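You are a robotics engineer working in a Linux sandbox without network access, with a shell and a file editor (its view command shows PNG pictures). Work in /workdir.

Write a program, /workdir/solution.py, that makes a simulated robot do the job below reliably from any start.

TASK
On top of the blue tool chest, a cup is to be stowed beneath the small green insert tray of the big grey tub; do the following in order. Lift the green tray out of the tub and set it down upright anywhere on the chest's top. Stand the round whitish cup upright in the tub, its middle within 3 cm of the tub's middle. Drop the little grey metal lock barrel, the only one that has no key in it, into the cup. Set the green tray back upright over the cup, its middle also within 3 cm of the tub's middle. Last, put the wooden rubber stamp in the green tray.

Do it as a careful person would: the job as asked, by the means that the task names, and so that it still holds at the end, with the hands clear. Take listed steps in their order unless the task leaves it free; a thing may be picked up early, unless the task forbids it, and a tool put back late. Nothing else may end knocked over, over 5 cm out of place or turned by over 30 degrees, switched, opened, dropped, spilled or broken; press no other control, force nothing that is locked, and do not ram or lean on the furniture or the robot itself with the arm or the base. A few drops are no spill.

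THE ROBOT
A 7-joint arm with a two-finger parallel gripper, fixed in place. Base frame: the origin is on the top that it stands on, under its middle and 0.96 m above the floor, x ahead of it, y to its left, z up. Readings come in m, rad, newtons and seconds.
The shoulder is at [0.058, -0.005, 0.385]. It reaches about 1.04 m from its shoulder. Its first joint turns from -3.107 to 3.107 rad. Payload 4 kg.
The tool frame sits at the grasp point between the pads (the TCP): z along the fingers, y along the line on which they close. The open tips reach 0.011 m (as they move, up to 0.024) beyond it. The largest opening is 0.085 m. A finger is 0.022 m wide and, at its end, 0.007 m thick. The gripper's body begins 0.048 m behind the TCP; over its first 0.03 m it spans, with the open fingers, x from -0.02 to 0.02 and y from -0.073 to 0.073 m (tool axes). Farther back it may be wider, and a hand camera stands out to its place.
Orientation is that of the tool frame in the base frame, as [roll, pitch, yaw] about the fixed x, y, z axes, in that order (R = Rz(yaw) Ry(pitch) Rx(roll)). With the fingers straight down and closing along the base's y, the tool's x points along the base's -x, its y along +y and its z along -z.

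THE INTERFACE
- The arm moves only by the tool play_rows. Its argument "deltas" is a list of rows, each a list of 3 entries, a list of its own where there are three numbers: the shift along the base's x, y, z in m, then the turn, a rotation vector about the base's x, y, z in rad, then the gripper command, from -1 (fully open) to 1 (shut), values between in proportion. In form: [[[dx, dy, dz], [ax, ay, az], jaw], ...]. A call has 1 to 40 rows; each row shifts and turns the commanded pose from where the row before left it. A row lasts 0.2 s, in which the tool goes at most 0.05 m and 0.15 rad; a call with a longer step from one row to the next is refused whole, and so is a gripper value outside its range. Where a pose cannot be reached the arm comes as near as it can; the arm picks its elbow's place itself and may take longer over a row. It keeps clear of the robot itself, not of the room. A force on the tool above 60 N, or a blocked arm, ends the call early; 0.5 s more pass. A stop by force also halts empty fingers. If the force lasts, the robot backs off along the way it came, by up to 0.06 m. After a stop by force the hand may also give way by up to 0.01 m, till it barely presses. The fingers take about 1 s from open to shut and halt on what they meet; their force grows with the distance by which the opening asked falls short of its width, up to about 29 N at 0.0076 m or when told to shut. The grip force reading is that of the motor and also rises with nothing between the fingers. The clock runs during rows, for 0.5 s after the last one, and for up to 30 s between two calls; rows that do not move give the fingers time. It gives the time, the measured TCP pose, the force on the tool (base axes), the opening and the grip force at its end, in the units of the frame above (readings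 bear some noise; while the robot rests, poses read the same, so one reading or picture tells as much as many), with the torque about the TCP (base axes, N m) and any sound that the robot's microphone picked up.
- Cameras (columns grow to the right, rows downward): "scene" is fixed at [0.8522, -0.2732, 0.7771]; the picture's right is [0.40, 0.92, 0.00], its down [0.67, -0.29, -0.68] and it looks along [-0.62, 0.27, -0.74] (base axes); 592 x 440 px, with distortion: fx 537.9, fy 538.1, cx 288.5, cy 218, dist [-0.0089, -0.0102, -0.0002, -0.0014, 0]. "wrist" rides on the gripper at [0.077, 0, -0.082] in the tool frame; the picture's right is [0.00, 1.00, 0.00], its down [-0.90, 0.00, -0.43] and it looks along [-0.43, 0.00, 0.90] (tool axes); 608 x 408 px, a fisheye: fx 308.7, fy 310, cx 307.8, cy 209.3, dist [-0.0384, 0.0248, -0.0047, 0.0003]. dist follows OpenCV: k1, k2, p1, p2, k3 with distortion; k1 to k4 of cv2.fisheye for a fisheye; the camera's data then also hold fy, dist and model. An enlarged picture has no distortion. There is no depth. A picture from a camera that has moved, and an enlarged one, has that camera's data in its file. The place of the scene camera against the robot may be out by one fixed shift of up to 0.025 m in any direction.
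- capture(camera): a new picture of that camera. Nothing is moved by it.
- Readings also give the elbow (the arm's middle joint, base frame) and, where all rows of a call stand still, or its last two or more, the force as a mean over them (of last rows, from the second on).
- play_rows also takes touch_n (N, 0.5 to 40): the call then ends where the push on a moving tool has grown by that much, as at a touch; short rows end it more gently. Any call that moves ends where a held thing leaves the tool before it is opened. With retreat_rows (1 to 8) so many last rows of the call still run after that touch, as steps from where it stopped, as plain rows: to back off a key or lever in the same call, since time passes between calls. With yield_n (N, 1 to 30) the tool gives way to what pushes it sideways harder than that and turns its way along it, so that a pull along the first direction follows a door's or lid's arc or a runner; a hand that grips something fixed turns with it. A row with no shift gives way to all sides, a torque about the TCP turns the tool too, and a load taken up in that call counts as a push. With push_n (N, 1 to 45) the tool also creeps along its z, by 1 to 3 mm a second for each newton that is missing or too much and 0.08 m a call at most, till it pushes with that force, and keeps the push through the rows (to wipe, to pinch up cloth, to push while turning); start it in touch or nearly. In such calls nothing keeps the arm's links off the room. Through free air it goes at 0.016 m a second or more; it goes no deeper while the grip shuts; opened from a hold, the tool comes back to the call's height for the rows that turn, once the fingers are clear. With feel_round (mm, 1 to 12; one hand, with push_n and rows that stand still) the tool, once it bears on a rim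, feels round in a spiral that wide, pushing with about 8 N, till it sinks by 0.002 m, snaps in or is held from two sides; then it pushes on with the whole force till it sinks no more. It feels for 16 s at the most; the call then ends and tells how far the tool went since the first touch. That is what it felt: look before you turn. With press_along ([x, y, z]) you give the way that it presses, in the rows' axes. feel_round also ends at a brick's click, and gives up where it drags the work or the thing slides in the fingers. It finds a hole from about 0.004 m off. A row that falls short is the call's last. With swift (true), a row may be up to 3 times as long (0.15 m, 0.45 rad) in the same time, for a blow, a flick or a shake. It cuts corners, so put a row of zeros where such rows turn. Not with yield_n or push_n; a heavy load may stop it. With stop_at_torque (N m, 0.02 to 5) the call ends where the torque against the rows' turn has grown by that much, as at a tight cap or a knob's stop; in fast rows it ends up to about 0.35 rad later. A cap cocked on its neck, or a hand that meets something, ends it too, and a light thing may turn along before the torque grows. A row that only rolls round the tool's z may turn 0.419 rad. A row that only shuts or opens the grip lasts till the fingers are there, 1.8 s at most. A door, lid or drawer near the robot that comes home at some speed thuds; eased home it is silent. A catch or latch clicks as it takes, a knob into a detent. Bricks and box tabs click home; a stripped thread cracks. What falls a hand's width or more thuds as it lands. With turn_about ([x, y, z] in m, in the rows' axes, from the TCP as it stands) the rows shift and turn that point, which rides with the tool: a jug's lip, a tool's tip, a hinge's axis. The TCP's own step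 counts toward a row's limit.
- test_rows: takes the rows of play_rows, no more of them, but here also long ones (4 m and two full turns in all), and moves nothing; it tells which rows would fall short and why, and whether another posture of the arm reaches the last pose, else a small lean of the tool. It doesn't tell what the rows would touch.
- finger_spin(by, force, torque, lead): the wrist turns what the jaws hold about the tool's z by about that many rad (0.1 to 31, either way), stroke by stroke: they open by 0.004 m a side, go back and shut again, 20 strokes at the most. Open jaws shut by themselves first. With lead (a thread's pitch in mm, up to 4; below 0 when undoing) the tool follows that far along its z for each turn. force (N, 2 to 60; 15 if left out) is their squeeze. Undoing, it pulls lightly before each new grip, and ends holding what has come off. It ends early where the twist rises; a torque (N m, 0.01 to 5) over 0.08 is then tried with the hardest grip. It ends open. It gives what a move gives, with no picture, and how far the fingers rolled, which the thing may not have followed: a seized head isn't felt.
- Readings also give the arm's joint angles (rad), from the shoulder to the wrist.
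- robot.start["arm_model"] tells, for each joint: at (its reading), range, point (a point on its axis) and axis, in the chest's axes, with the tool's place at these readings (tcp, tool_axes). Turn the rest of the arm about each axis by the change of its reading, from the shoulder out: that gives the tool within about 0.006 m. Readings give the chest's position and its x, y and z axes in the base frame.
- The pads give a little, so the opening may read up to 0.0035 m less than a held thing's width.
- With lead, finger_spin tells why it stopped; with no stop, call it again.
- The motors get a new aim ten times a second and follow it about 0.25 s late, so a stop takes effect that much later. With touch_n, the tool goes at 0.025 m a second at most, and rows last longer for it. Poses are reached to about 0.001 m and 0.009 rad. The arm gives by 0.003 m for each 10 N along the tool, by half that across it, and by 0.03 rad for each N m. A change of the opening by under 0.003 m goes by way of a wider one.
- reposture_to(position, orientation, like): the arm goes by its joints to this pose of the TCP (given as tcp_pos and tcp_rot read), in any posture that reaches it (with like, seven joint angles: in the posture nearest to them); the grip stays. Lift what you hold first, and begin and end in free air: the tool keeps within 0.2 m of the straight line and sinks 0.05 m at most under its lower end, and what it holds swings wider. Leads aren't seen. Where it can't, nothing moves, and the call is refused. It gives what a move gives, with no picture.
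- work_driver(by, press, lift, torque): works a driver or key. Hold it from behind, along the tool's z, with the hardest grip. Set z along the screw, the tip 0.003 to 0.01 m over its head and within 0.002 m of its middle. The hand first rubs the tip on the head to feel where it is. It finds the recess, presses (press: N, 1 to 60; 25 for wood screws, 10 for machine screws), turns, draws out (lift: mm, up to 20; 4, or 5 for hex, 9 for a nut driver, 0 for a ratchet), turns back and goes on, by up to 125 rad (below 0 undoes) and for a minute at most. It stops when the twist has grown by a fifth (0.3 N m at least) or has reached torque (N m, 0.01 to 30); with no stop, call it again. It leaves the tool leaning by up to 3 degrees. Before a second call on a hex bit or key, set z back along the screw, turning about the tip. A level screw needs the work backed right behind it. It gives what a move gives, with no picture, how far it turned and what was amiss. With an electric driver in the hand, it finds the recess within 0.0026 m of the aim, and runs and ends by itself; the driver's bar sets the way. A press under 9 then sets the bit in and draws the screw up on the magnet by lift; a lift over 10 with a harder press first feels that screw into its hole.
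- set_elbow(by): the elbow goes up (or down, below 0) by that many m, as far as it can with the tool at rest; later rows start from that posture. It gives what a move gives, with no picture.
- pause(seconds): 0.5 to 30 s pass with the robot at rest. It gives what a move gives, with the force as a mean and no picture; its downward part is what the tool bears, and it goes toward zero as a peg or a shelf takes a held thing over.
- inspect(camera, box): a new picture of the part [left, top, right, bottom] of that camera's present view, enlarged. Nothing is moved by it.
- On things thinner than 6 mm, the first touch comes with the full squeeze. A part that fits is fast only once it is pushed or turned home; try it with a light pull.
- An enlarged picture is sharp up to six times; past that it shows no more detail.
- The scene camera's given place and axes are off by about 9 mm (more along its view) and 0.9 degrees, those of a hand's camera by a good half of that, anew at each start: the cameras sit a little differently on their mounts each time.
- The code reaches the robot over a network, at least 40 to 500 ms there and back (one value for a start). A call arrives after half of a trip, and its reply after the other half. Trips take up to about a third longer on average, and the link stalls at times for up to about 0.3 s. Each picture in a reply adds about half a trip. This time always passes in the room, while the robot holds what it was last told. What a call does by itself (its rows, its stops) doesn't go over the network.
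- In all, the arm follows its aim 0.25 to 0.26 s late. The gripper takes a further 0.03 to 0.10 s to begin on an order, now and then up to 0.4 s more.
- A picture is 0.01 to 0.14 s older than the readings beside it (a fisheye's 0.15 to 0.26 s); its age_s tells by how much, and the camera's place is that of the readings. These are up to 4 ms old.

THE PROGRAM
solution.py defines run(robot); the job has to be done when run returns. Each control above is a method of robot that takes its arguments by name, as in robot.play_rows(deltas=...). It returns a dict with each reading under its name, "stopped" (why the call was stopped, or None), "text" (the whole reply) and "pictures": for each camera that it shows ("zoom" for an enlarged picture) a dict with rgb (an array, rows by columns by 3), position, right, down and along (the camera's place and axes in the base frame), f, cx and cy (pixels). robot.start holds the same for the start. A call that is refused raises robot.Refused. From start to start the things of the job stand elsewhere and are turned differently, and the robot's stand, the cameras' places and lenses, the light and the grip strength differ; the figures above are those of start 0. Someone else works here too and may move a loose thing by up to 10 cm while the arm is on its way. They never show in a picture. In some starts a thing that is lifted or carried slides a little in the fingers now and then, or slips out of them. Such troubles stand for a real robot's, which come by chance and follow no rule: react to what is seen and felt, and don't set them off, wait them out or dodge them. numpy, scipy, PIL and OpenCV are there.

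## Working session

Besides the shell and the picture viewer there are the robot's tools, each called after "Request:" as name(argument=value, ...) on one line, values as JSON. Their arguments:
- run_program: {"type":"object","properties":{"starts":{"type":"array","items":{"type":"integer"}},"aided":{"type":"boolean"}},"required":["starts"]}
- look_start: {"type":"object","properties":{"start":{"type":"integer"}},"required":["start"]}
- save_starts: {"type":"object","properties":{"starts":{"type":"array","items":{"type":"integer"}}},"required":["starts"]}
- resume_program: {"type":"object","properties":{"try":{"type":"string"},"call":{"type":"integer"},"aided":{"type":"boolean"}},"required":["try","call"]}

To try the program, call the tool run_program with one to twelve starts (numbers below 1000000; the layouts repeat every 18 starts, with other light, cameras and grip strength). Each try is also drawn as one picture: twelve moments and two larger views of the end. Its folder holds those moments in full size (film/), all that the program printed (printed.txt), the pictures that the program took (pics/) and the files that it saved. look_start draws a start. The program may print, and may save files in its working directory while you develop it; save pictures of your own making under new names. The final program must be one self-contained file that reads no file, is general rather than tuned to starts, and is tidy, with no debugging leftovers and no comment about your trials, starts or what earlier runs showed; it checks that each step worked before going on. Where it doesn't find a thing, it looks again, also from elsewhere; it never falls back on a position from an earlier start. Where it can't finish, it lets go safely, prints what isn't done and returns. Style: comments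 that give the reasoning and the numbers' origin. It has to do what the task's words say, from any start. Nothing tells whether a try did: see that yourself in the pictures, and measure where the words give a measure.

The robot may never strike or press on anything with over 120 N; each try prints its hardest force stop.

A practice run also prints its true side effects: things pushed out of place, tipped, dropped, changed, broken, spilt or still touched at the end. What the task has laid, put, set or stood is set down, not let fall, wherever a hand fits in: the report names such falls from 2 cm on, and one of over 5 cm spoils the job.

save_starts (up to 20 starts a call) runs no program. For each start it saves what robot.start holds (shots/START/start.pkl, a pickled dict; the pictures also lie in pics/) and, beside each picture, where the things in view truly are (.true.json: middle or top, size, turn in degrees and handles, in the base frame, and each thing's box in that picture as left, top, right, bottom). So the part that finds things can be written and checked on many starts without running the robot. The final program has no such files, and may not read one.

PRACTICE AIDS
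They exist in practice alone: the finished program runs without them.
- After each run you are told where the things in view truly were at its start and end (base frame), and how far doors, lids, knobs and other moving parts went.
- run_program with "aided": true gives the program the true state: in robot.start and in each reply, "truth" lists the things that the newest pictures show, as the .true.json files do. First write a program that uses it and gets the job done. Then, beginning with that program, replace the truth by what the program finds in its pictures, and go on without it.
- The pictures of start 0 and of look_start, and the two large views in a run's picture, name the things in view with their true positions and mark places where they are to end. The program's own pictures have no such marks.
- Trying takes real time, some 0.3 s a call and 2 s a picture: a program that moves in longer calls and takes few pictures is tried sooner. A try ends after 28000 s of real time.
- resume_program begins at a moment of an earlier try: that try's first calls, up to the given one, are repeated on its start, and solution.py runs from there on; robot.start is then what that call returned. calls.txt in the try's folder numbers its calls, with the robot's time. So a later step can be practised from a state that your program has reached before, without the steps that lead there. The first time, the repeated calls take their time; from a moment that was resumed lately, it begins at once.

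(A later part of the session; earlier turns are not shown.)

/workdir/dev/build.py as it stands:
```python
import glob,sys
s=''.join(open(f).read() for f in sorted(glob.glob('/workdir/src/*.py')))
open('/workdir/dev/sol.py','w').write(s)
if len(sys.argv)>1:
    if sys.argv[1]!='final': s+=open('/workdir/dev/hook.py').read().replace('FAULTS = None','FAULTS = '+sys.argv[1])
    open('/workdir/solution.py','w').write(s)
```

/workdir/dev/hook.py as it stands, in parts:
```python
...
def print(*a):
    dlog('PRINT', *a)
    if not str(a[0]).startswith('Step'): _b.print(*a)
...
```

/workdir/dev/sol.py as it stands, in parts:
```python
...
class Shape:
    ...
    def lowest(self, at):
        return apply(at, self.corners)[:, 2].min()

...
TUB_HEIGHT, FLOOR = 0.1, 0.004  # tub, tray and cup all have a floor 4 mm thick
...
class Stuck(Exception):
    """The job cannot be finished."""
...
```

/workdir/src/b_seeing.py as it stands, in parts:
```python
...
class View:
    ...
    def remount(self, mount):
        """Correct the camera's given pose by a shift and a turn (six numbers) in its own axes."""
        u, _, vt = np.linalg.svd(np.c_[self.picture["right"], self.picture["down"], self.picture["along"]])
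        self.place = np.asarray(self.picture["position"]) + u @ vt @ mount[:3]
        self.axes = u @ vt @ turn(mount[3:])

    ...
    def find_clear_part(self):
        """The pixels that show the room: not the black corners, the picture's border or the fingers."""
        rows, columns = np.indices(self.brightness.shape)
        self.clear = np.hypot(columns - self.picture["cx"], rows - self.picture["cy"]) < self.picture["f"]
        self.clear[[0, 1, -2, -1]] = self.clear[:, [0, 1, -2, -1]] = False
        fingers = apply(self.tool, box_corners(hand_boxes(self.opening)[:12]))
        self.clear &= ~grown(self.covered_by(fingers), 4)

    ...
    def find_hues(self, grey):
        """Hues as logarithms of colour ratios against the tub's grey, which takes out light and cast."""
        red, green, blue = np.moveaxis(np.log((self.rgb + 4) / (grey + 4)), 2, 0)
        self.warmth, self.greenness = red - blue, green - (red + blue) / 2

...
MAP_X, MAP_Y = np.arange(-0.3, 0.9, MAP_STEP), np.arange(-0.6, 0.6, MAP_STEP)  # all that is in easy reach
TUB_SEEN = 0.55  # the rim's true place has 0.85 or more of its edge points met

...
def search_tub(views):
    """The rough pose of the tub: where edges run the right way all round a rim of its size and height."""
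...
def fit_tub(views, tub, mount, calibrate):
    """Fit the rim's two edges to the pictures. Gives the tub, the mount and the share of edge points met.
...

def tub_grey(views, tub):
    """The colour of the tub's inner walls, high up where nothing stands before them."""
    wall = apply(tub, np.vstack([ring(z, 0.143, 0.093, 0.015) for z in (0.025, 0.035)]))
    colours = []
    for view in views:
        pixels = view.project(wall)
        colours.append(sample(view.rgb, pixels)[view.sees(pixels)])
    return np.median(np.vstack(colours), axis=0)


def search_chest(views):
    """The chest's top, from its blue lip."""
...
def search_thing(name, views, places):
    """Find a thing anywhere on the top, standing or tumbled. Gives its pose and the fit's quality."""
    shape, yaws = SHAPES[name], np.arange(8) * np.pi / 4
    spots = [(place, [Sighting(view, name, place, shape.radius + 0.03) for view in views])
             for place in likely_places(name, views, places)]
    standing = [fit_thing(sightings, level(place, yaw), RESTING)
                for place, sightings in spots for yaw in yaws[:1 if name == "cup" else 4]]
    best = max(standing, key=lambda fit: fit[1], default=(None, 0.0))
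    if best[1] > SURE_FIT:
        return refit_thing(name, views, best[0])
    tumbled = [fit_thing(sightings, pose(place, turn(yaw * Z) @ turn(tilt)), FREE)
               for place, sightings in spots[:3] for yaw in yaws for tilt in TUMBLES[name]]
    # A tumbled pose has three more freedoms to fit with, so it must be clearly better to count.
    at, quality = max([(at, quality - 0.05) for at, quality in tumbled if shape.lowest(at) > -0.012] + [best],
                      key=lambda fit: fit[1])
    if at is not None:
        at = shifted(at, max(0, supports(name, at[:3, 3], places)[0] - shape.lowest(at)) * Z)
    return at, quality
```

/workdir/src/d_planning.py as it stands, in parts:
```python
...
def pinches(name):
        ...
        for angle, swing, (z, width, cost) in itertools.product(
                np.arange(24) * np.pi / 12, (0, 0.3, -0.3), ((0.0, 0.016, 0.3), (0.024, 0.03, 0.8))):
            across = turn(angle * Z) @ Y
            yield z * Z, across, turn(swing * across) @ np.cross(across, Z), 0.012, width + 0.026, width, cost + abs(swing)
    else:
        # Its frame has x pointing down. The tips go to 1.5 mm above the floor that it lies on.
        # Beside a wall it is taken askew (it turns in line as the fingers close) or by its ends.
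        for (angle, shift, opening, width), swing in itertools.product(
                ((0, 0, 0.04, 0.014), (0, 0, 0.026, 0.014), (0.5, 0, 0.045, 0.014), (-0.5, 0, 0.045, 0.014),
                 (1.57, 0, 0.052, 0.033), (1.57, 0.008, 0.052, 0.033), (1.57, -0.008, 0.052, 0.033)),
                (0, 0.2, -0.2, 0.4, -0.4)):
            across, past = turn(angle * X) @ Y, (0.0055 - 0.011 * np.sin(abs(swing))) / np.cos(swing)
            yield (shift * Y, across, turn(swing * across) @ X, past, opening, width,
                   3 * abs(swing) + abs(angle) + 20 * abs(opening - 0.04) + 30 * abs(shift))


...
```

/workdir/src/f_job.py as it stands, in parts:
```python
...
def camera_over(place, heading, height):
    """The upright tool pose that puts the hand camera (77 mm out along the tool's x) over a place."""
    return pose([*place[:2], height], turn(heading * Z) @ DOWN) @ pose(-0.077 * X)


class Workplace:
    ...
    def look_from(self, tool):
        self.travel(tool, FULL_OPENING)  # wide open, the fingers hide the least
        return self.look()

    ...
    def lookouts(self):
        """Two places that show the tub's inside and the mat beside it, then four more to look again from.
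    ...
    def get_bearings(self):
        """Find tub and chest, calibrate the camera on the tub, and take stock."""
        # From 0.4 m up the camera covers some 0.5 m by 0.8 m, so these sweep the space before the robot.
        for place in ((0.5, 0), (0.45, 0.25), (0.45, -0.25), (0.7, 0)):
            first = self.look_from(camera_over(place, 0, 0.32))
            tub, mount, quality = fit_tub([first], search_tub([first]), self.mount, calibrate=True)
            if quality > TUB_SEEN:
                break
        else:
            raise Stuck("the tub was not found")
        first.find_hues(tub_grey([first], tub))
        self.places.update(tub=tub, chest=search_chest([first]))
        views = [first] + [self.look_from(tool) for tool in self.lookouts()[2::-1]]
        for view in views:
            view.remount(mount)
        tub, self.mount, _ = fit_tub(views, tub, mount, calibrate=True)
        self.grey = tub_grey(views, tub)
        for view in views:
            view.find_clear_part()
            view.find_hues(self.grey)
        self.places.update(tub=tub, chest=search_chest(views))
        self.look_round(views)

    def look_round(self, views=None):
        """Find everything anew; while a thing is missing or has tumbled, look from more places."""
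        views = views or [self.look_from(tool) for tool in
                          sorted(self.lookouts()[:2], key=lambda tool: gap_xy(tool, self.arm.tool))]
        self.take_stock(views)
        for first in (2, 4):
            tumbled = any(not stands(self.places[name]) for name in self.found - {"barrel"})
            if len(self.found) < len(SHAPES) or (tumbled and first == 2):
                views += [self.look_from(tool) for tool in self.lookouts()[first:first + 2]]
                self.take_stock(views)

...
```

View /tmp/m.png

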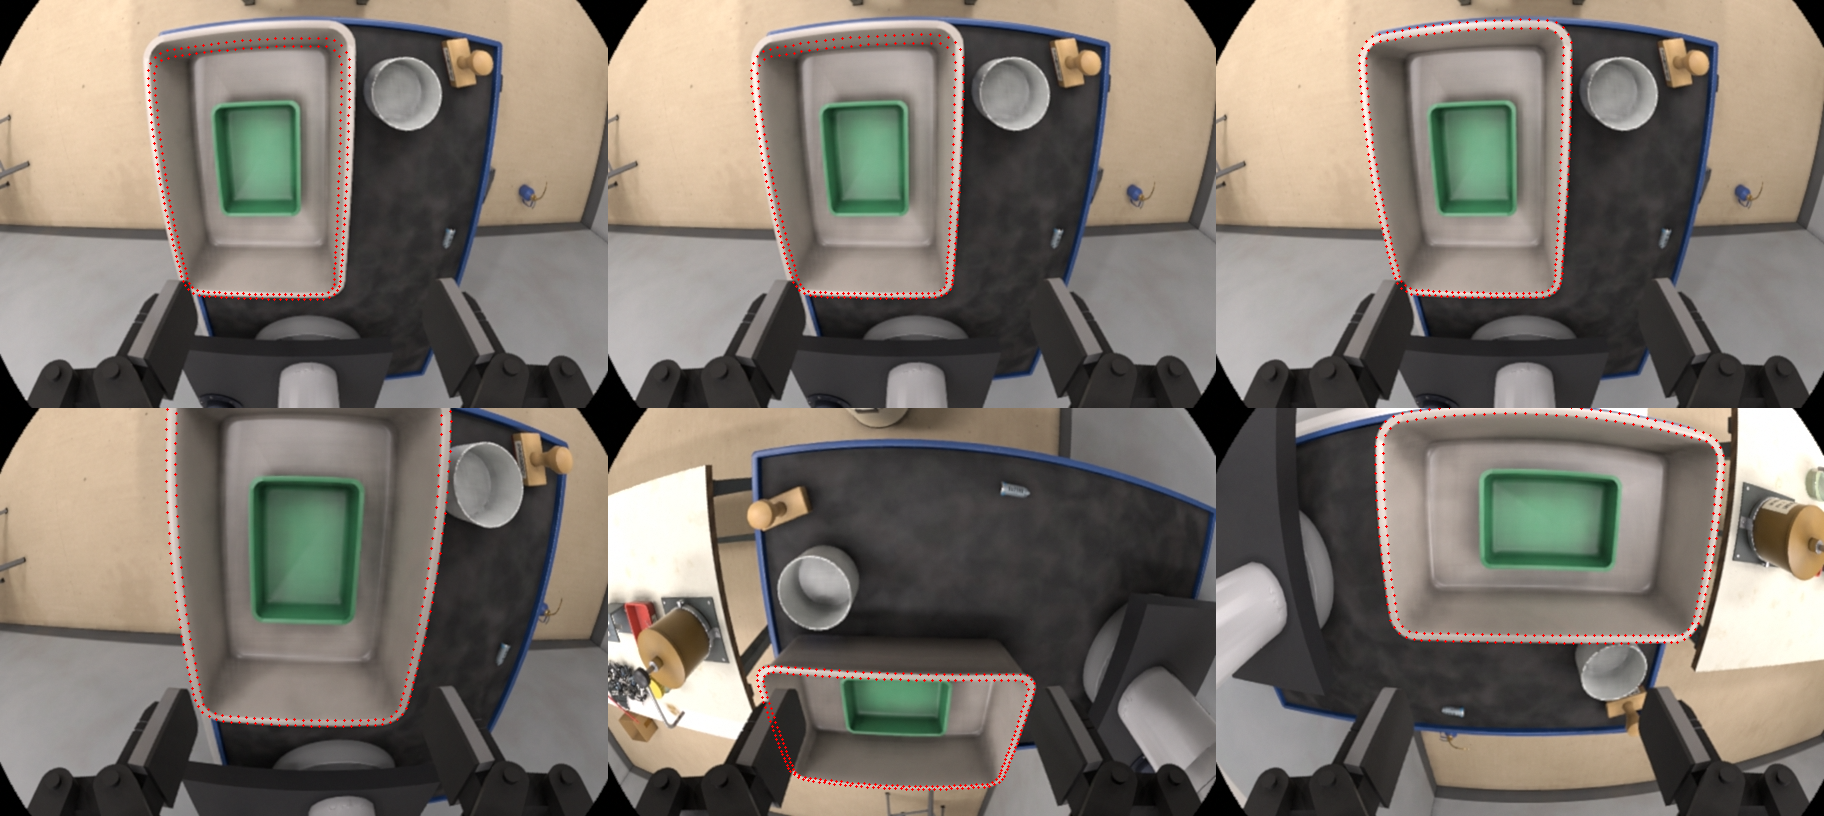

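```bash
cd /workdir && python3 - <<'E'
s=open('src/b_seeing.py').read()
s=s.replace('''def tub_grey(views, tub):''','''def calibrate_on_tub(views):
    """Find the tub and the camera's mount together; gives what fit_tub gives.

    The mount is most uncertain along the view, which makes the rim look too big or too small and can
    hook the fit on a wrong edge. So it starts from three such guesses, and the best fit counts.
    """
    fits = []
    for along in (0, 0.013, -0.013):
        mount = np.r_[along * Z, 0, 0, 0]
        for view in views:
            view.remount(mount)
        fits.append(fit_tub(views, search_tub(views), mount, calibrate=True))
    best = max(fits, key=lambda fit: fit[2])
    for view in views:
        view.remount(best[1])
        view.find_clear_part()
    return best


def tub_grey(views, tub):''')
s=s.replace('''    at, quality = max([(at, quality - 0.05) for at, quality in tumbled if shape.lowest(at) > -0.012] + [best],
                      key=lambda fit: fit[1])
''','''    possible = [(at, quality - 0.05) for at, quality in tumbled if -0.012 < shape.lowest(at) < TUB_HEIGHT + 0.01]
    at, quality = max(possible + [best], key=lambda fit: fit[1])
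''')
s=s.replace("TUB_SEEN = 0.55 ","TUB_SEEN = 0.7 ")
open('src/b_seeing.py','w').write(s)
s=open('src/f_job.py').read()
i=s.index("        # From 0.4 m up the camera"); j=s.index("    def look_round")
s=s[:i]+'''        # From 0.4 m up the camera covers some 0.5 m by 0.8 m, so these sweep the space before the robot.
        for place in ((0.5, 0), (0.5, 0.15), (0.5, -0.25), (0.4, 0.3), (0.7, 0)):
            views = [self.look_from(camera_over(place, 0, 0.32))]
            if self.settle_on_tub(views) > TUB_SEEN - 0.15:
                views += [self.look_from(tool) for tool in self.lookouts()[2::-1]]
                if self.settle_on_tub(views) > TUB_SEEN:
                    return self.look_round(views)
            self.places.clear()
        raise Stuck("the tub was not found")

    def settle_on_tub(self, views):
        tub, self.mount, quality = calibrate_on_tub(views)
        if quality > 0:
            self.grey = tub_grey(views, tub)
            for view in views:
                view.find_hues(self.grey)
            self.places.update(tub=tub, chest=search_chest(views))
        return quality

'''+s[j:]
open('src/f_job.py','w').write(s)
E
python3 dev/build.py None
```

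```text
(no output)
```

Request:
run_program(starts=[0,1], aided=true)

```text
start 0: the program ran to its end; ended at 261 s after 87 calls; force stops 0; side effects: none; picture: runs/009_start0/film.png
truly, at the start (base frame, m): parts tray middle [0.395, 0.06, 0.022], turned 180.0 degrees; tool chest top top [0.23, -0.04, 0.0], turned 180.0 degrees; spare pot middle [0.48, -0.11, 0.03], turned 180.0 degrees; key tote top [0.395, 0.06, 0.004], turned -90.0 degrees; torn-seal barrel middle [0.267, -0.221, 0.006], turned 177.0 degrees; rubber stamp middle [0.527, -0.197, 0.039], turned -163.0 degrees
truly, at the end (base frame, m): parts tray middle [0.392, 0.057, 0.082], turned 0.0 degrees; tool chest top top [0.23, -0.04, 0.0], turned 180.0 degrees; spare pot middle [0.394, 0.058, 0.034], turned -110.0 degrees; rubber stamp middle [0.392, 0.058, 0.107], turned -120.0 degrees; key tote middle [0.395, 0.06, 0.05], turned -90.0 degrees
truly, parts that move: top tool chest drawer slides from 0 (shut) to 375 (open) mm: 0 at the start, 0 to 0 on the way, 0 at the end
Done: the cup with the barrel is under the tray, and the stamp is in the tray.

start 1: the program ran to its end; ended at 236 s after 83 calls; force stops 0; side effects: none; picture: runs/009_start1/film.png
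truly, at the start (base frame, m): parts tray middle [0.395, 0.06, 0.022], turned 180.0 degrees; tool chest top top [0.23, -0.04, 0.0], turned 180.0 degrees; spare pot middle [0.48, -0.11, 0.03], turned 180.0 degrees; key tote top [0.395, 0.06, 0.004], turned -90.0 degrees; torn-seal barrel middle [0.267, -0.221, 0.006], turned 177.0 degrees; rubber stamp middle [0.465, -0.201, 0.039], turned 73.0 degrees; key tote middle [0.395, 0.06, 0.05], turned -90.0 degrees
truly, at the end (base frame, m): parts tray middle [0.396, 0.06, 0.082], turned -180.0 degrees; tool chest top top [0.23, -0.04, 0.0], turned 180.0 degrees; spare pot middle [0.397, 0.059, 0.034], turned -153.0 degrees; rubber stamp middle [0.393, 0.056, 0.107], turned 115.0 degrees; key tote middle [0.395, 0.06, 0.05], turned -90.0 degrees; top tool chest drawer middle [0.23, 0.059, -0.088], slid to 0.0 (shut 0.0, open 0.375)
truly, parts that move: top tool chest drawer slides from 0 (shut) to 375 (open) mm: 0 at the start, 0 to 0 on the way, 0 at the end; second tool chest drawer slides from 0 (shut) to 375 (open) mm: 0 at the start, 0 to 0 on the way, 0 at the end; third tool chest drawer slides from 0 (shut) to 375 (open) mm: 0 at the start, 0 to 0 on the way, 0 at the end; grease pump slides from 0 (shut) to 22 (open) mm: -0 at the start, -0 to -0 on the way, -0 at the end
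Done: the cup with the barrel is under the tray, and the stamp is in the tray.
```

```bash
cd /workdir && cut -c1-200 runs/009_start0/log.txt | grep -v picture | sed 's/the force on the tool changed.*/TOUCH/' | head -190
```

```text
  [1] t8.7 rows 40 tcp [0.4389, -0.0233, 0.3174] [3.138, -0.003, -0.288] w 0.0848 F [-0.4, 0.1, -0.3]  
  [2] t10.9 rows 7 tcp [0.4238, 0.0001, 0.3205] [3.14, 0.005, 0.0] w 0.0848 F [-0.7, -0.1, -0.1]  
    fit_tub  q 0.59
    fit_tub  q 1.00
    fit_tub  q 0.63
  [4] t17.4 rows 7 tcp [0.4206, 0.0608, 0.2497] [-3.138, -0.005, -0.002] w 0.0848 F [0.5, -0.5, 0.0]  
  [6] t23.7 rows 25 tcp [0.4002, -0.1403, 0.2785] [3.138, -0.004, -1.565] w 0.0848 F [0.0, 0.1, 0.4]  
  [8] t30.3 rows 27 tcp [0.3981, 0.0306, 0.2805] [3.14, 0.003, 1.564] w 0.0848 F [-0.2, 0.0, 0.2]  
    fit_tub  q 0.99
    fit_tub  q 0.99
    fit_tub  q 0.99
    fit_tub  q 0.99
    refit_thing tray q 1.00
    search_thing tray q 1.00
    refit_thing cup q 0.93
    search_thing cup q 0.93
    search_thing stamp q 0.78
    spot_barrel chest q 0.95
    spot_barrel chest q 0.87
    spot_barrel chest q 0.81
    spot_barrel chest q 0.92
STOCK 4 views 2.0s found ['barrel', 'cup', 'stamp', 'tray'] chest
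      tub [0.395, 0.058, 0.05] yaw 0 tilt 0  ERR [0, -2, 0] true tilt 0
      tray [0.395, 0.059, 0.022] yaw 0 tilt 0  ERR [0, -1, 0] true tilt 0
      cup [0.482, -0.111, 0.03] yaw 10 tilt 0  ERR [2, -1, 0] true tilt 0
      stamp [0.529, -0.198, 0.039] yaw 15 tilt 0  ERR [2, -1, 0] true tilt 0
      barrel [0.268, -0.223, 0.007] yaw 176 tilt 90  ERR [1, -2, 1] true tilt 88
MOUNT [-0.0012 -0.0026  0.0146  0.0023  0.0059 -0.0013] chest [0.233, -0.04, 0.0] yaw 0 tilt 0
PRINT Step: set the tray down on the chest.
PLAN tray aside 3.0s grip [0.329, 0.058, 0.035] yaw -90 tilt 180 open 0.03 cost 0.48 goal [0.36, -0.15, 0.018] yaw 90 tilt 0 tool [0.36, -0.218, 0.031] yaw 0 tilt 173
  [11] t48.3 rows 32 tcp [0.3313, 0.0588, 0.1518] [-3.14, 0.003, -1.564] w 0.0301 F [-0.1, -0.8, -0.1]  
    refit_thing tray q 1.00
CHECK tray moved 0.8 [0.395, 0.059, 0.022] yaw 0 tilt 0  ERR [0, -1, 0] true tilt 0
  [13] t53.8 rows 22 T tcp [0.3271, 0.0587, 0.074] [-3.14, 0.003, -1.564] w 0.0301 F [1.0, -0.3, -0.5]  
    refit_thing tray q 1.00
CHECK tray moved 1.0 [0.395, 0.06, 0.022] yaw 0 tilt 0  ERR [0, 0, 0] true tilt 0
  [15] t57.4 rows 12 T tcp [0.329, 0.0584, 0.0358] [3.14, -0.005, -1.573] w 0.0301 F [-0.4, -0.5, 0.5]  
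  [16] t60.0 rows 7 tcp [0.3303, 0.0585, 0.0382] [-3.123, -0.005, -1.572] w 0.0044 F [-1.1, -0.6, 5.5]  
  [17] t66.4 rows 28 tcp [0.3597, -0.2183, 0.1308] [-3.039, 0.004, 0.0] w 0.0027 F [-0.6, 0.0, -1.0]  
  [18] t72.3 rows 31 T tcp [0.3609, -0.2178, 0.0382] [-3.026, -0.001, 0.007] w 0.0027 F [0.2, 0.6, 0.5] stopped in row 26: TOUCH
  [19] t74.9 rows 7 tcp [0.3599, -0.2174, 0.0384] [-3.025, -0.002, 0.007] w 0.03 F [-0.1, 0.8, -0.1]  
  [20] t76.9 rows 6 tcp [0.3592, -0.229, 0.1494] [-3.025, -0.002, 0.007] w 0.03 F [0.3, -0.3, 0.2]  
  [21] t82.7 rows 21 tcp [0.3952, -0.1425, 0.2796] [-3.14, 0.0, -1.571] w 0.085 F [1.0, -0.5, -1.1]  
  [23] t89.2 rows 27 tcp [0.3956, 0.0322, 0.2793] [3.14, -0.002, 1.572] w 0.085 F [0.6, -0.5, 0.7]  
    fit_tub  q 0.97
    refit_thing tray q 0.88
    refit_thing cup q 0.92
    refit_thing stamp q 0.83
    spot_barrel chest q 0.89
    spot_barrel chest q 0.88
STOCK 2 views 0.3s found ['barrel', 'cup', 'stamp', 'tray'] chest
      tub [0.395, 0.058, 0.05] yaw 0 tilt 0  ERR [0, -2, 0] true tilt 0
      tray [0.36, -0.152, 0.018] yaw 91 tilt 0  ERR [1, -3, 0] true tilt 0
      cup [0.482, -0.11, 0.03] yaw 3 tilt 0  ERR [2, 0, 0] true tilt 0
      stamp [0.53, -0.198, 0.039] yaw 16 tilt 0  ERR [3, -1, 0] true tilt 0
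      barrel [0.268, -0.222, 0.007] yaw 176 tilt 90  ERR [1, -1, 1] true tilt 88
PRINT Step: stand the cup in the tub.
PLAN cup into_tub 0.5s grip [0.474, -0.148, 0.054] yaw -12 tilt 180 open 0.03 cost 0.01 goal [0.395, 0.058, 0.034] yaw 75 tilt 0 tool [0.429, 0.039, 0.058] yaw 60 tilt 180
  [26] t97.8 rows 28 tcp [0.473, -0.148, 0.1502] [-3.138, 0.002, -0.211] w 0.0303 F [0.3, 0.6, 0.1]  
    refit_thing cup q 0.94
CHECK cup moved 2.5 [0.48, -0.112, 0.03] yaw 3 tilt 0  ERR [0, -2, 0] true tilt 0
  [28] t102.2 rows 16 T tcp [0.4742, -0.1491, 0.0954] [3.137, 0.003, -0.211] w 0.0303 F [-0.8, 0.4, 0.1]  
    refit_thing cup q 0.92
CHECK cup moved 1.4 [0.48, -0.111, 0.03] yaw -10 tilt 0  ERR [0, -1, 0] true tilt 0
  [30] t106.0 rows 13 T tcp [0.4741, -0.1472, 0.0545] [-3.138, -0.005, -0.22] w 0.0303 F [1.0, -0.5, -0.7]  
  [31] t108.8 rows 7 tcp [0.4739, -0.1476, 0.0544] [-3.14, -0.005, -0.22] w 0.0052 F [-0.7, 0.0, 0.1]  
  [32] t113.0 rows 17 tcp [0.4317, 0.0393, 0.1188] [-3.14, 0.003, 1.054] w 0.0052 F [0.1, -0.2, 0.0]  
  [33] t117.2 rows 21 T tcp [0.4269, 0.0398, 0.0584] [3.136, -0.005, 1.054] w 0.0052 F [0.0, 0.9, 0.3] stopped in row 18: TOUCH
  [34] t119.8 rows 7 tcp [0.4264, 0.0386, 0.0582] [3.136, -0.005, 1.052] w 0.0299 F [-1.0, -0.2, -0.2]  
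  [35] t121.8 rows 6 tcp [0.4266, 0.0384, 0.1492] [3.137, -0.007, 1.052] w 0.0299 F [-0.2, -0.1, 0.1]  
  [36] t124.5 rows 10 tcp [0.393, 0.0307, 0.2791] [-3.138, 0.005, 1.569] w 0.0847 F [0.0, 0.5, -0.2]  
  [38] t131.2 rows 27 tcp [0.3968, -0.1402, 0.281] [3.14, 0.0, -1.567] w 0.0847 F [0.3, 0.3, 0.3]  
    fit_tub  q 0.99
    refit_thing tray q 0.88
    refit_thing cup q 0.82
    refit_thing stamp q 0.84
    spot_barrel chest q 0.81
    spot_barrel chest q 0.85
STOCK 2 views 0.3s found ['barrel', 'cup', 'stamp', 'tray'] chest
      tub [0.395, 0.058, 0.05] yaw 0 tilt 0  ERR [0, -2, 0] true tilt 0
      tray [0.36, -0.153, 0.018] yaw 91 tilt 0  ERR [1, -4, 0] true tilt 0
      cup [0.394, 0.057, 0.034] yaw 112 tilt 0  ERR [1, -1, 0] true tilt 0
      stamp [0.53, -0.198, 0.039] yaw 16 tilt 0  ERR [3, -1, 0] true tilt 0
      barrel [0.268, -0.222, 0.007] yaw 176 tilt 90  ERR [1, -1, 1] true tilt 88
PRINT Step: drop the barrel into the cup.
PLAN barrel into_cup 3.3s grip [0.268, -0.222, 0.025] yaw -4 tilt 180 open 0.026 cost 0.35 goal [0.394, 0.057, 0.035] yaw -45 tilt 90 tool [0.394, 0.057, 0.053] yaw 45 tilt 180
  [41] t141.2 rows 21 tcp [0.269, -0.2205, 0.1503] [-3.138, -0.006, -0.07] w 0.0259 F [0.2, -0.3, 1.3]  
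    spot_barrel chest q 0.84
CHECK barrel moved 1.4 [0.267, -0.222, 0.007] yaw 175 tilt 90  ERR [0, -1, 1] true tilt 88
  [43] t148.1 rows 28 T tcp [0.269, -0.2239, 0.0491] [3.138, -0.002, -0.061] w 0.0259 F [0.2, -0.2, -0.7]  
    spot_barrel chest q 0.77
CHECK barrel moved 1.5 [0.266, -0.222, 0.007] yaw 177 tilt 90  ERR [-1, -1, 1] true tilt 88
  [45] t150.9 rows 8 T tcp [0.2665, -0.2229, 0.0251] [3.141, 0.004, -0.068] w 0.0259 F [0.1, 0.1, 0.2]  
  [46] t153.5 rows 7 tcp [0.2665, -0.223, 0.0252] [3.141, 0.004, -0.068] w 0.0133 F [-0.4, -0.4, 0.9]  
  [47] t158.4 rows 21 tcp [0.3928, 0.0591, 0.1132] [-3.141, -0.002, 0.786] w 0.0133 F [-0.5, 0.0, -0.8]  
  [48] t162.8 rows 18 T tcp [0.3954, 0.0546, 0.0541] [3.141, 0.0, 0.793] w 0.0133 F [-0.5, -0.2, -0.8]  
  [49] t165.2 rows 7 tcp [0.3956, 0.0546, 0.0542] [3.141, 0.0, 0.793] w 0.0235 F [0.8, 0.0, 0.2]  
  [50] t167.2 rows 6 tcp [0.3959, 0.0545, 0.15] [3.141, 0.0, 0.793] w 0.0235 F [0.7, 1.1, -0.1]  
  [51] t171.2 rows 12 tcp [0.3966, 0.0325, 0.2795] [3.142, 0.0, 1.569] w 0.0852 F [0.5, 0.1, -0.2]  
  [53] t177.8 rows 27 tcp [0.3938, -0.1416, 0.2809] [3.138, 0.005, -1.571] w 0.0852 F [0.8, 0.2, -0.2]  
    fit_tub  q 0.99
    refit_thing tray q 0.89
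    refit_thing cup q 0.81
    refit_thing stamp q 0.82
    spot_barrel cup q 0.76
STOCK 2 views 0.3s found ['barrel', 'cup', 'stamp', 'tray'] cup
      tub [0.395, 0.058, 0.05] yaw 0 tilt 0  ERR [0, -2, 0] true tilt 0
      tray [0.36, -0.152, 0.018] yaw 91 tilt 0  ERR [1, -3, 0] true tilt 0
      cup [0.394, 0.057, 0.034] yaw 101 tilt 0  ERR [1, -1, 0] true tilt 0
      stamp [0.53, -0.198, 0.039] yaw 16 tilt 0  ERR [3, -1, 0] true tilt 0
      barrel [0.391, 0.04, 0.015] yaw 47 tilt 90  ERR [1, -1, 1] true tilt 88
PRINT Step: set the tray over the cup.
PLAN tray onto_cup 0.1s grip [0.361, -0.22, 0.031] yaw 1 tilt 173 open 0.03 cost 0.19 goal [0.394, 0.057, 0.082] yaw -180 tilt 0 tool [0.461, 0.057, 0.095] yaw 90 tilt 173
  [56] t184.7 rows 21 tcp [0.36, -0.2346, 0.1463] [-3.022, -0.002, 0.014] w 0.0303 F [-0.4, -0.1, 0.2]  
    refit_thing tray q 0.87
CHECK tray moved 1.5 [0.359, -0.151, 0.018] yaw 91 tilt 0  ERR [0, -2, 0] true tilt 0
  [58] t190.5 rows 22 T tcp [0.3617, -0.2232, 0.0714] [-3.022, -0.002, 0.014] w 0.0303 F [-0.7, -0.1, 0.1]  
    refit_thing tray q 0.95
CHECK tray moved 0.9 [0.359, -0.151, 0.018] yaw 90 tilt 0  ERR [0, -2, 0] true tilt 0
  [60] t194.2 rows 13 T tcp [0.3599, -0.2206, 0.0313] [-3.019, 0.002, 0.009] w 0.0303 F [0.2, -0.4, 0.9]  
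  [61] t197.0 rows 7 tcp [0.36, -0.2207, 0.0314] [-3.021, 0.002, 0.009] w 0.0027 F [0.3, -0.2, 0.4]  
  [62] t202.0 rows 21 tcp [0.4619, 0.0554, 0.1264] [-3.019, 0.004, 1.574] w 0.0027 F [0.0, 0.1, -0.4]  
  [63] t204.6 rows 13 T tcp [0.4608, 0.0568, 0.1001] [-3.019, 0.005, 1.574] w 0.0027 F [-0.3, -0.3, -0.1] stopped in row 9: TOUCH
  [64] t207.2 rows 7 tcp [0.4612, 0.0578, 0.1] [-3.021, -0.004, 1.575] w 0.03 F [0.3, 0.4, 0.1]  
  [65] t208.7 rows 4 tcp [0.4721, 0.0581, 0.1586] [-3.021, -0.004, 1.575] w 0.03 F [0.3, -0.1, -0.8]  
  [66] t211.5 rows 10 tcp [0.391, 0.0305, 0.2799] [3.142, 0.007, 1.57] w 0.0847 F [0.0, 0.2, 0.3]  
  [68] t218.1 rows 27 tcp [0.3958, -0.1412, 0.2807] [-3.141, -0.007, -1.569] w 0.0847 F [-0.8, -0.3, 0.3]  
    fit_tub  q 0.99
    refit_thing tray q 0.86
    refit_thing stamp q 0.81
STOCK 2 views 0.1s found ['barrel', 'cup', 'stamp', 'tray'] cup
      tub [0.395, 0.058, 0.05] yaw 0 tilt 0  ERR [0, -2, 0] true tilt 0
      tray [0.392, 0.055, 0.082] yaw -180 tilt 0  ERR [0, -2, 0] true tilt 0
      cup [0.394, 0.057, 0.034] yaw 101 tilt 0  ERR [0, -1, 0] true tilt 0
      stamp [0.53, -0.197, 0.039] yaw 16 tilt 0  ERR [3, 0, 0] true tilt 0
      barrel [0.391, 0.04, 0.015] yaw 47 tilt 90  ERR [0, 0, 1] true tilt 88
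PRINT Step: put the stamp in the tray.
PLAN stamp into_tray 0.1s grip [0.53, -0.197, 0.062] yaw 16 tilt 180 open 0.055 cost 0.07 goal [0.393, 0.056, 0.107] yaw 60 tilt 0 tool [0.393, 0.056, 0.13] yaw 60 tilt 180
  [71] t224.1 rows 20 tcp [0.5292, -0.1964, 0.1502] [3.142, 0.007, 0.283] w 0.0547 F [0.9, -0.2, -0.3]  
    refit_thing stamp q 0.97
CHECK stamp moved 4.0 [0.526, -0.199, 0.039] yaw 17 tilt 0  ERR [-1, -2, 0] true tilt 0
PLAN stamp into_tray 0.1s grip [0.526, -0.199, 0.062] yaw 17 tilt 180 open 0.055 cost 0.07 goal [0.393, 0.056, 0.107] yaw 60 tilt 0 tool [0.393, 0.056, 0.13] yaw 60 tilt 180
  [74] t226.6 rows 5 tcp [0.5267, -0.1999, 0.1498] [3.138, -0.005, 0.29] w 0.0547 F [0.6, -0.4, -0.7]  
    refit_thing stamp q 0.96
CHECK stamp moved 0.3 [0.526, -0.199, 0.039] yaw 16 tilt 0  ERR [-1, -2, 0] true tilt 0
  [76] t230.4 rows 13 T tcp [0.5246, -0.198, 0.1097] [-3.138, 0.002, 0.291] w 0.0547 F [-0.1, -0.4, 0.0]  
    refit_thing stamp q 0.95
CHECK stamp moved 0.5 [0.526, -0.199, 0.039] yaw 17 tilt 0  ERR [-1, -2, 0] true tilt 0
  [78] t234.4 rows 14 T tcp [0.5263, -0.1989, 0.0622] [-3.138, 0.002, 0.291] w 0.0547 F [-0.7, 0.1, 0.2]  
  [79] t237.2 rows 7 tcp [0.5263, -0.1991, 0.0627] [3.14, -0.002, 0.292] w 0.0292 F [0.0, 1.0, 1.0]  
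  [80] t241.9 rows 20 tcp [0.393, 0.0542, 0.1935] [-3.14, 0.005, 1.051] w 0.0292 F [0.1, -0.9, 0.3]  
  [81] t246.4 rows 21 T tcp [0.392, 0.0557, 0.1306] [3.14, 0.0, 1.049] w 0.0292 F [-0.8, -0.9, 0.9] stopped in row 18: TOUCH
  [82] t249.0 rows 7 tcp [0.392, 0.0558, 0.1306] [3.14, 0.0, 1.049] w 0.0555 F [0.2, 0.6, -0.3]  
  [83] t250.6 rows 4 tcp [0.3915, 0.0545, 0.1917] [3.14, 0.0, 1.049] w 0.0555 F [0.7, 0.5, 0.2]  
  [84] t253.7 rows 9 tcp [0.3946, 0.0333, 0.2807] [-3.14, -0.002, 1.571] w 0.085 F [0.8, 0.4, 0.5]  
  [86] t260.4 rows 27 tcp [0.3971, -0.1408, 0.2805] [-3.141, 0.002, -1.571] w 0.085 F [0.7, 0.4, -0.2]  
    fit_tub  q 0.99
    refit_thing tray q 0.81
    refit_thing stamp q 0.83
STOCK 2 views 0.1s found ['barrel', 'cup', 'stamp', 'tray'] cup
      tub [0.395, 0.058, 0.05] yaw 0 tilt 0  ERR [0, -2, 0] true tilt 0
      tray [0.392, 0.056, 0.082] yaw -180 tilt 0  ERR [0, -1, 0] true tilt 0
      cup [0.394, 0.057, 0.034] yaw 101 tilt 0  ERR [0, -1, 0] true tilt 0
      stamp [0.392, 0.056, 0.107] yaw 63 tilt 0  ERR [0, -2, 0] true tilt 0
      barrel [0.391, 0.04, 0.015] yaw 47 tilt 90  ERR [0, 0, 1] true tilt 88
PRINT Done: the cup with the barrel is under the tray, and the stamp is in the tray.
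```

View /workdir/runs/009_start0/film.png

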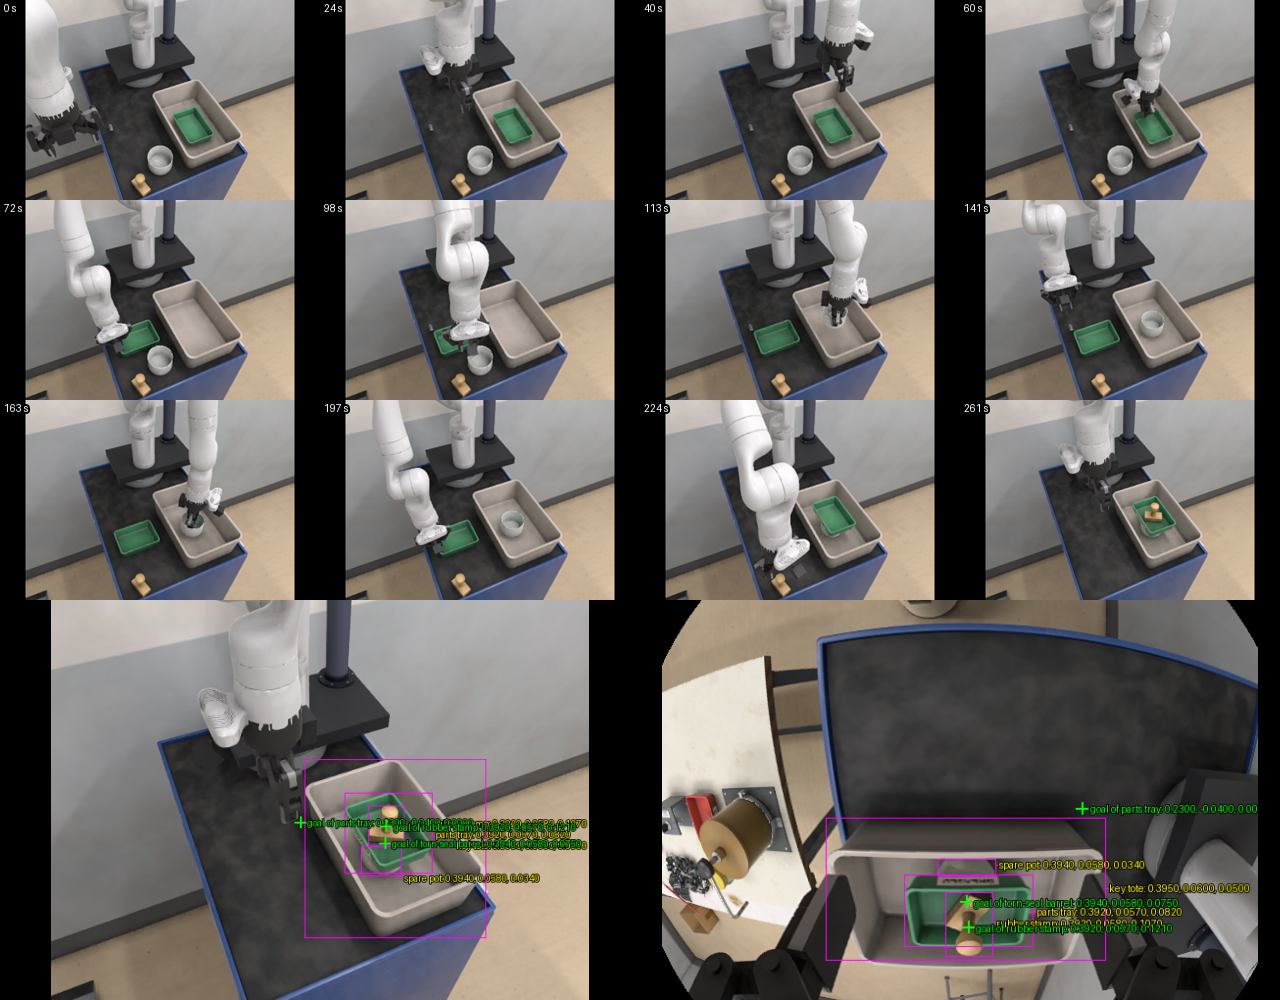

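```bash
cd /workdir && python3 - <<'E'
s=open('src/d_planning.py').read()
s=s.replace("((0, 0, 0.04, 0.014), (0, 0, 0.026, 0.014),","((0, 0, 0.032, 0.014), (0, 0, 0.024, 0.014),").replace("20 * abs(opening - 0.04)","40 * abs(opening - 0.032)")
open('src/d_planning.py','w').write(s)
E
cat > dev/summ.py <<'E'
import sys,glob,re,numpy as np,collections
Q=collections.defaultdict(list)
for d in sorted(glob.glob('runs/%s_*'%sys.argv[1]),key=lambda d:int(d.split('start')[1])):
    T=open(d+'/log.txt').read().split('\n')
    errs=[max(abs(int(v)) for v in re.search(r'ERR \[(.*?)\]',l).group(1).split(',')) for l in T if l.startswith('CHECK') and 'ERR' in l]
    stock=[int(l.split()[1]) for l in T if l.startswith('STOCK')]
    for i,l in enumerate(T):
        m=re.match(r'\s+(refit_thing|spot_barrel|search_thing) (\w+) q (.*)',l)
        if m: Q[(m[1],m[2],'check' if T[i+1].startswith('CHECK') else 'stock')].append((float(m[3]),d[5:],i+1))
    cal=[l.split()[-1] for l in T if 'fit_tub' in l][:6]
    print(d[5:],'cal',' '.join(cal),'views',stock,'check err',max(errs,default=None),'moved',[l.split()[1]+l.split()[3] for l in T if l.startswith('CHECK') and float(l.split()[3])>6],'tests',sum('TEST' in l for l in T),'thud',sum('thud' in l for l in T))
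if len(sys.argv)>2:
  for k in sorted(Q):
    a=sorted(Q[k]); print(k,len(a),'med',a[len(a)//2][0],a[:3])
E
python3 dev/build.py None
```

```text
(no output)
```

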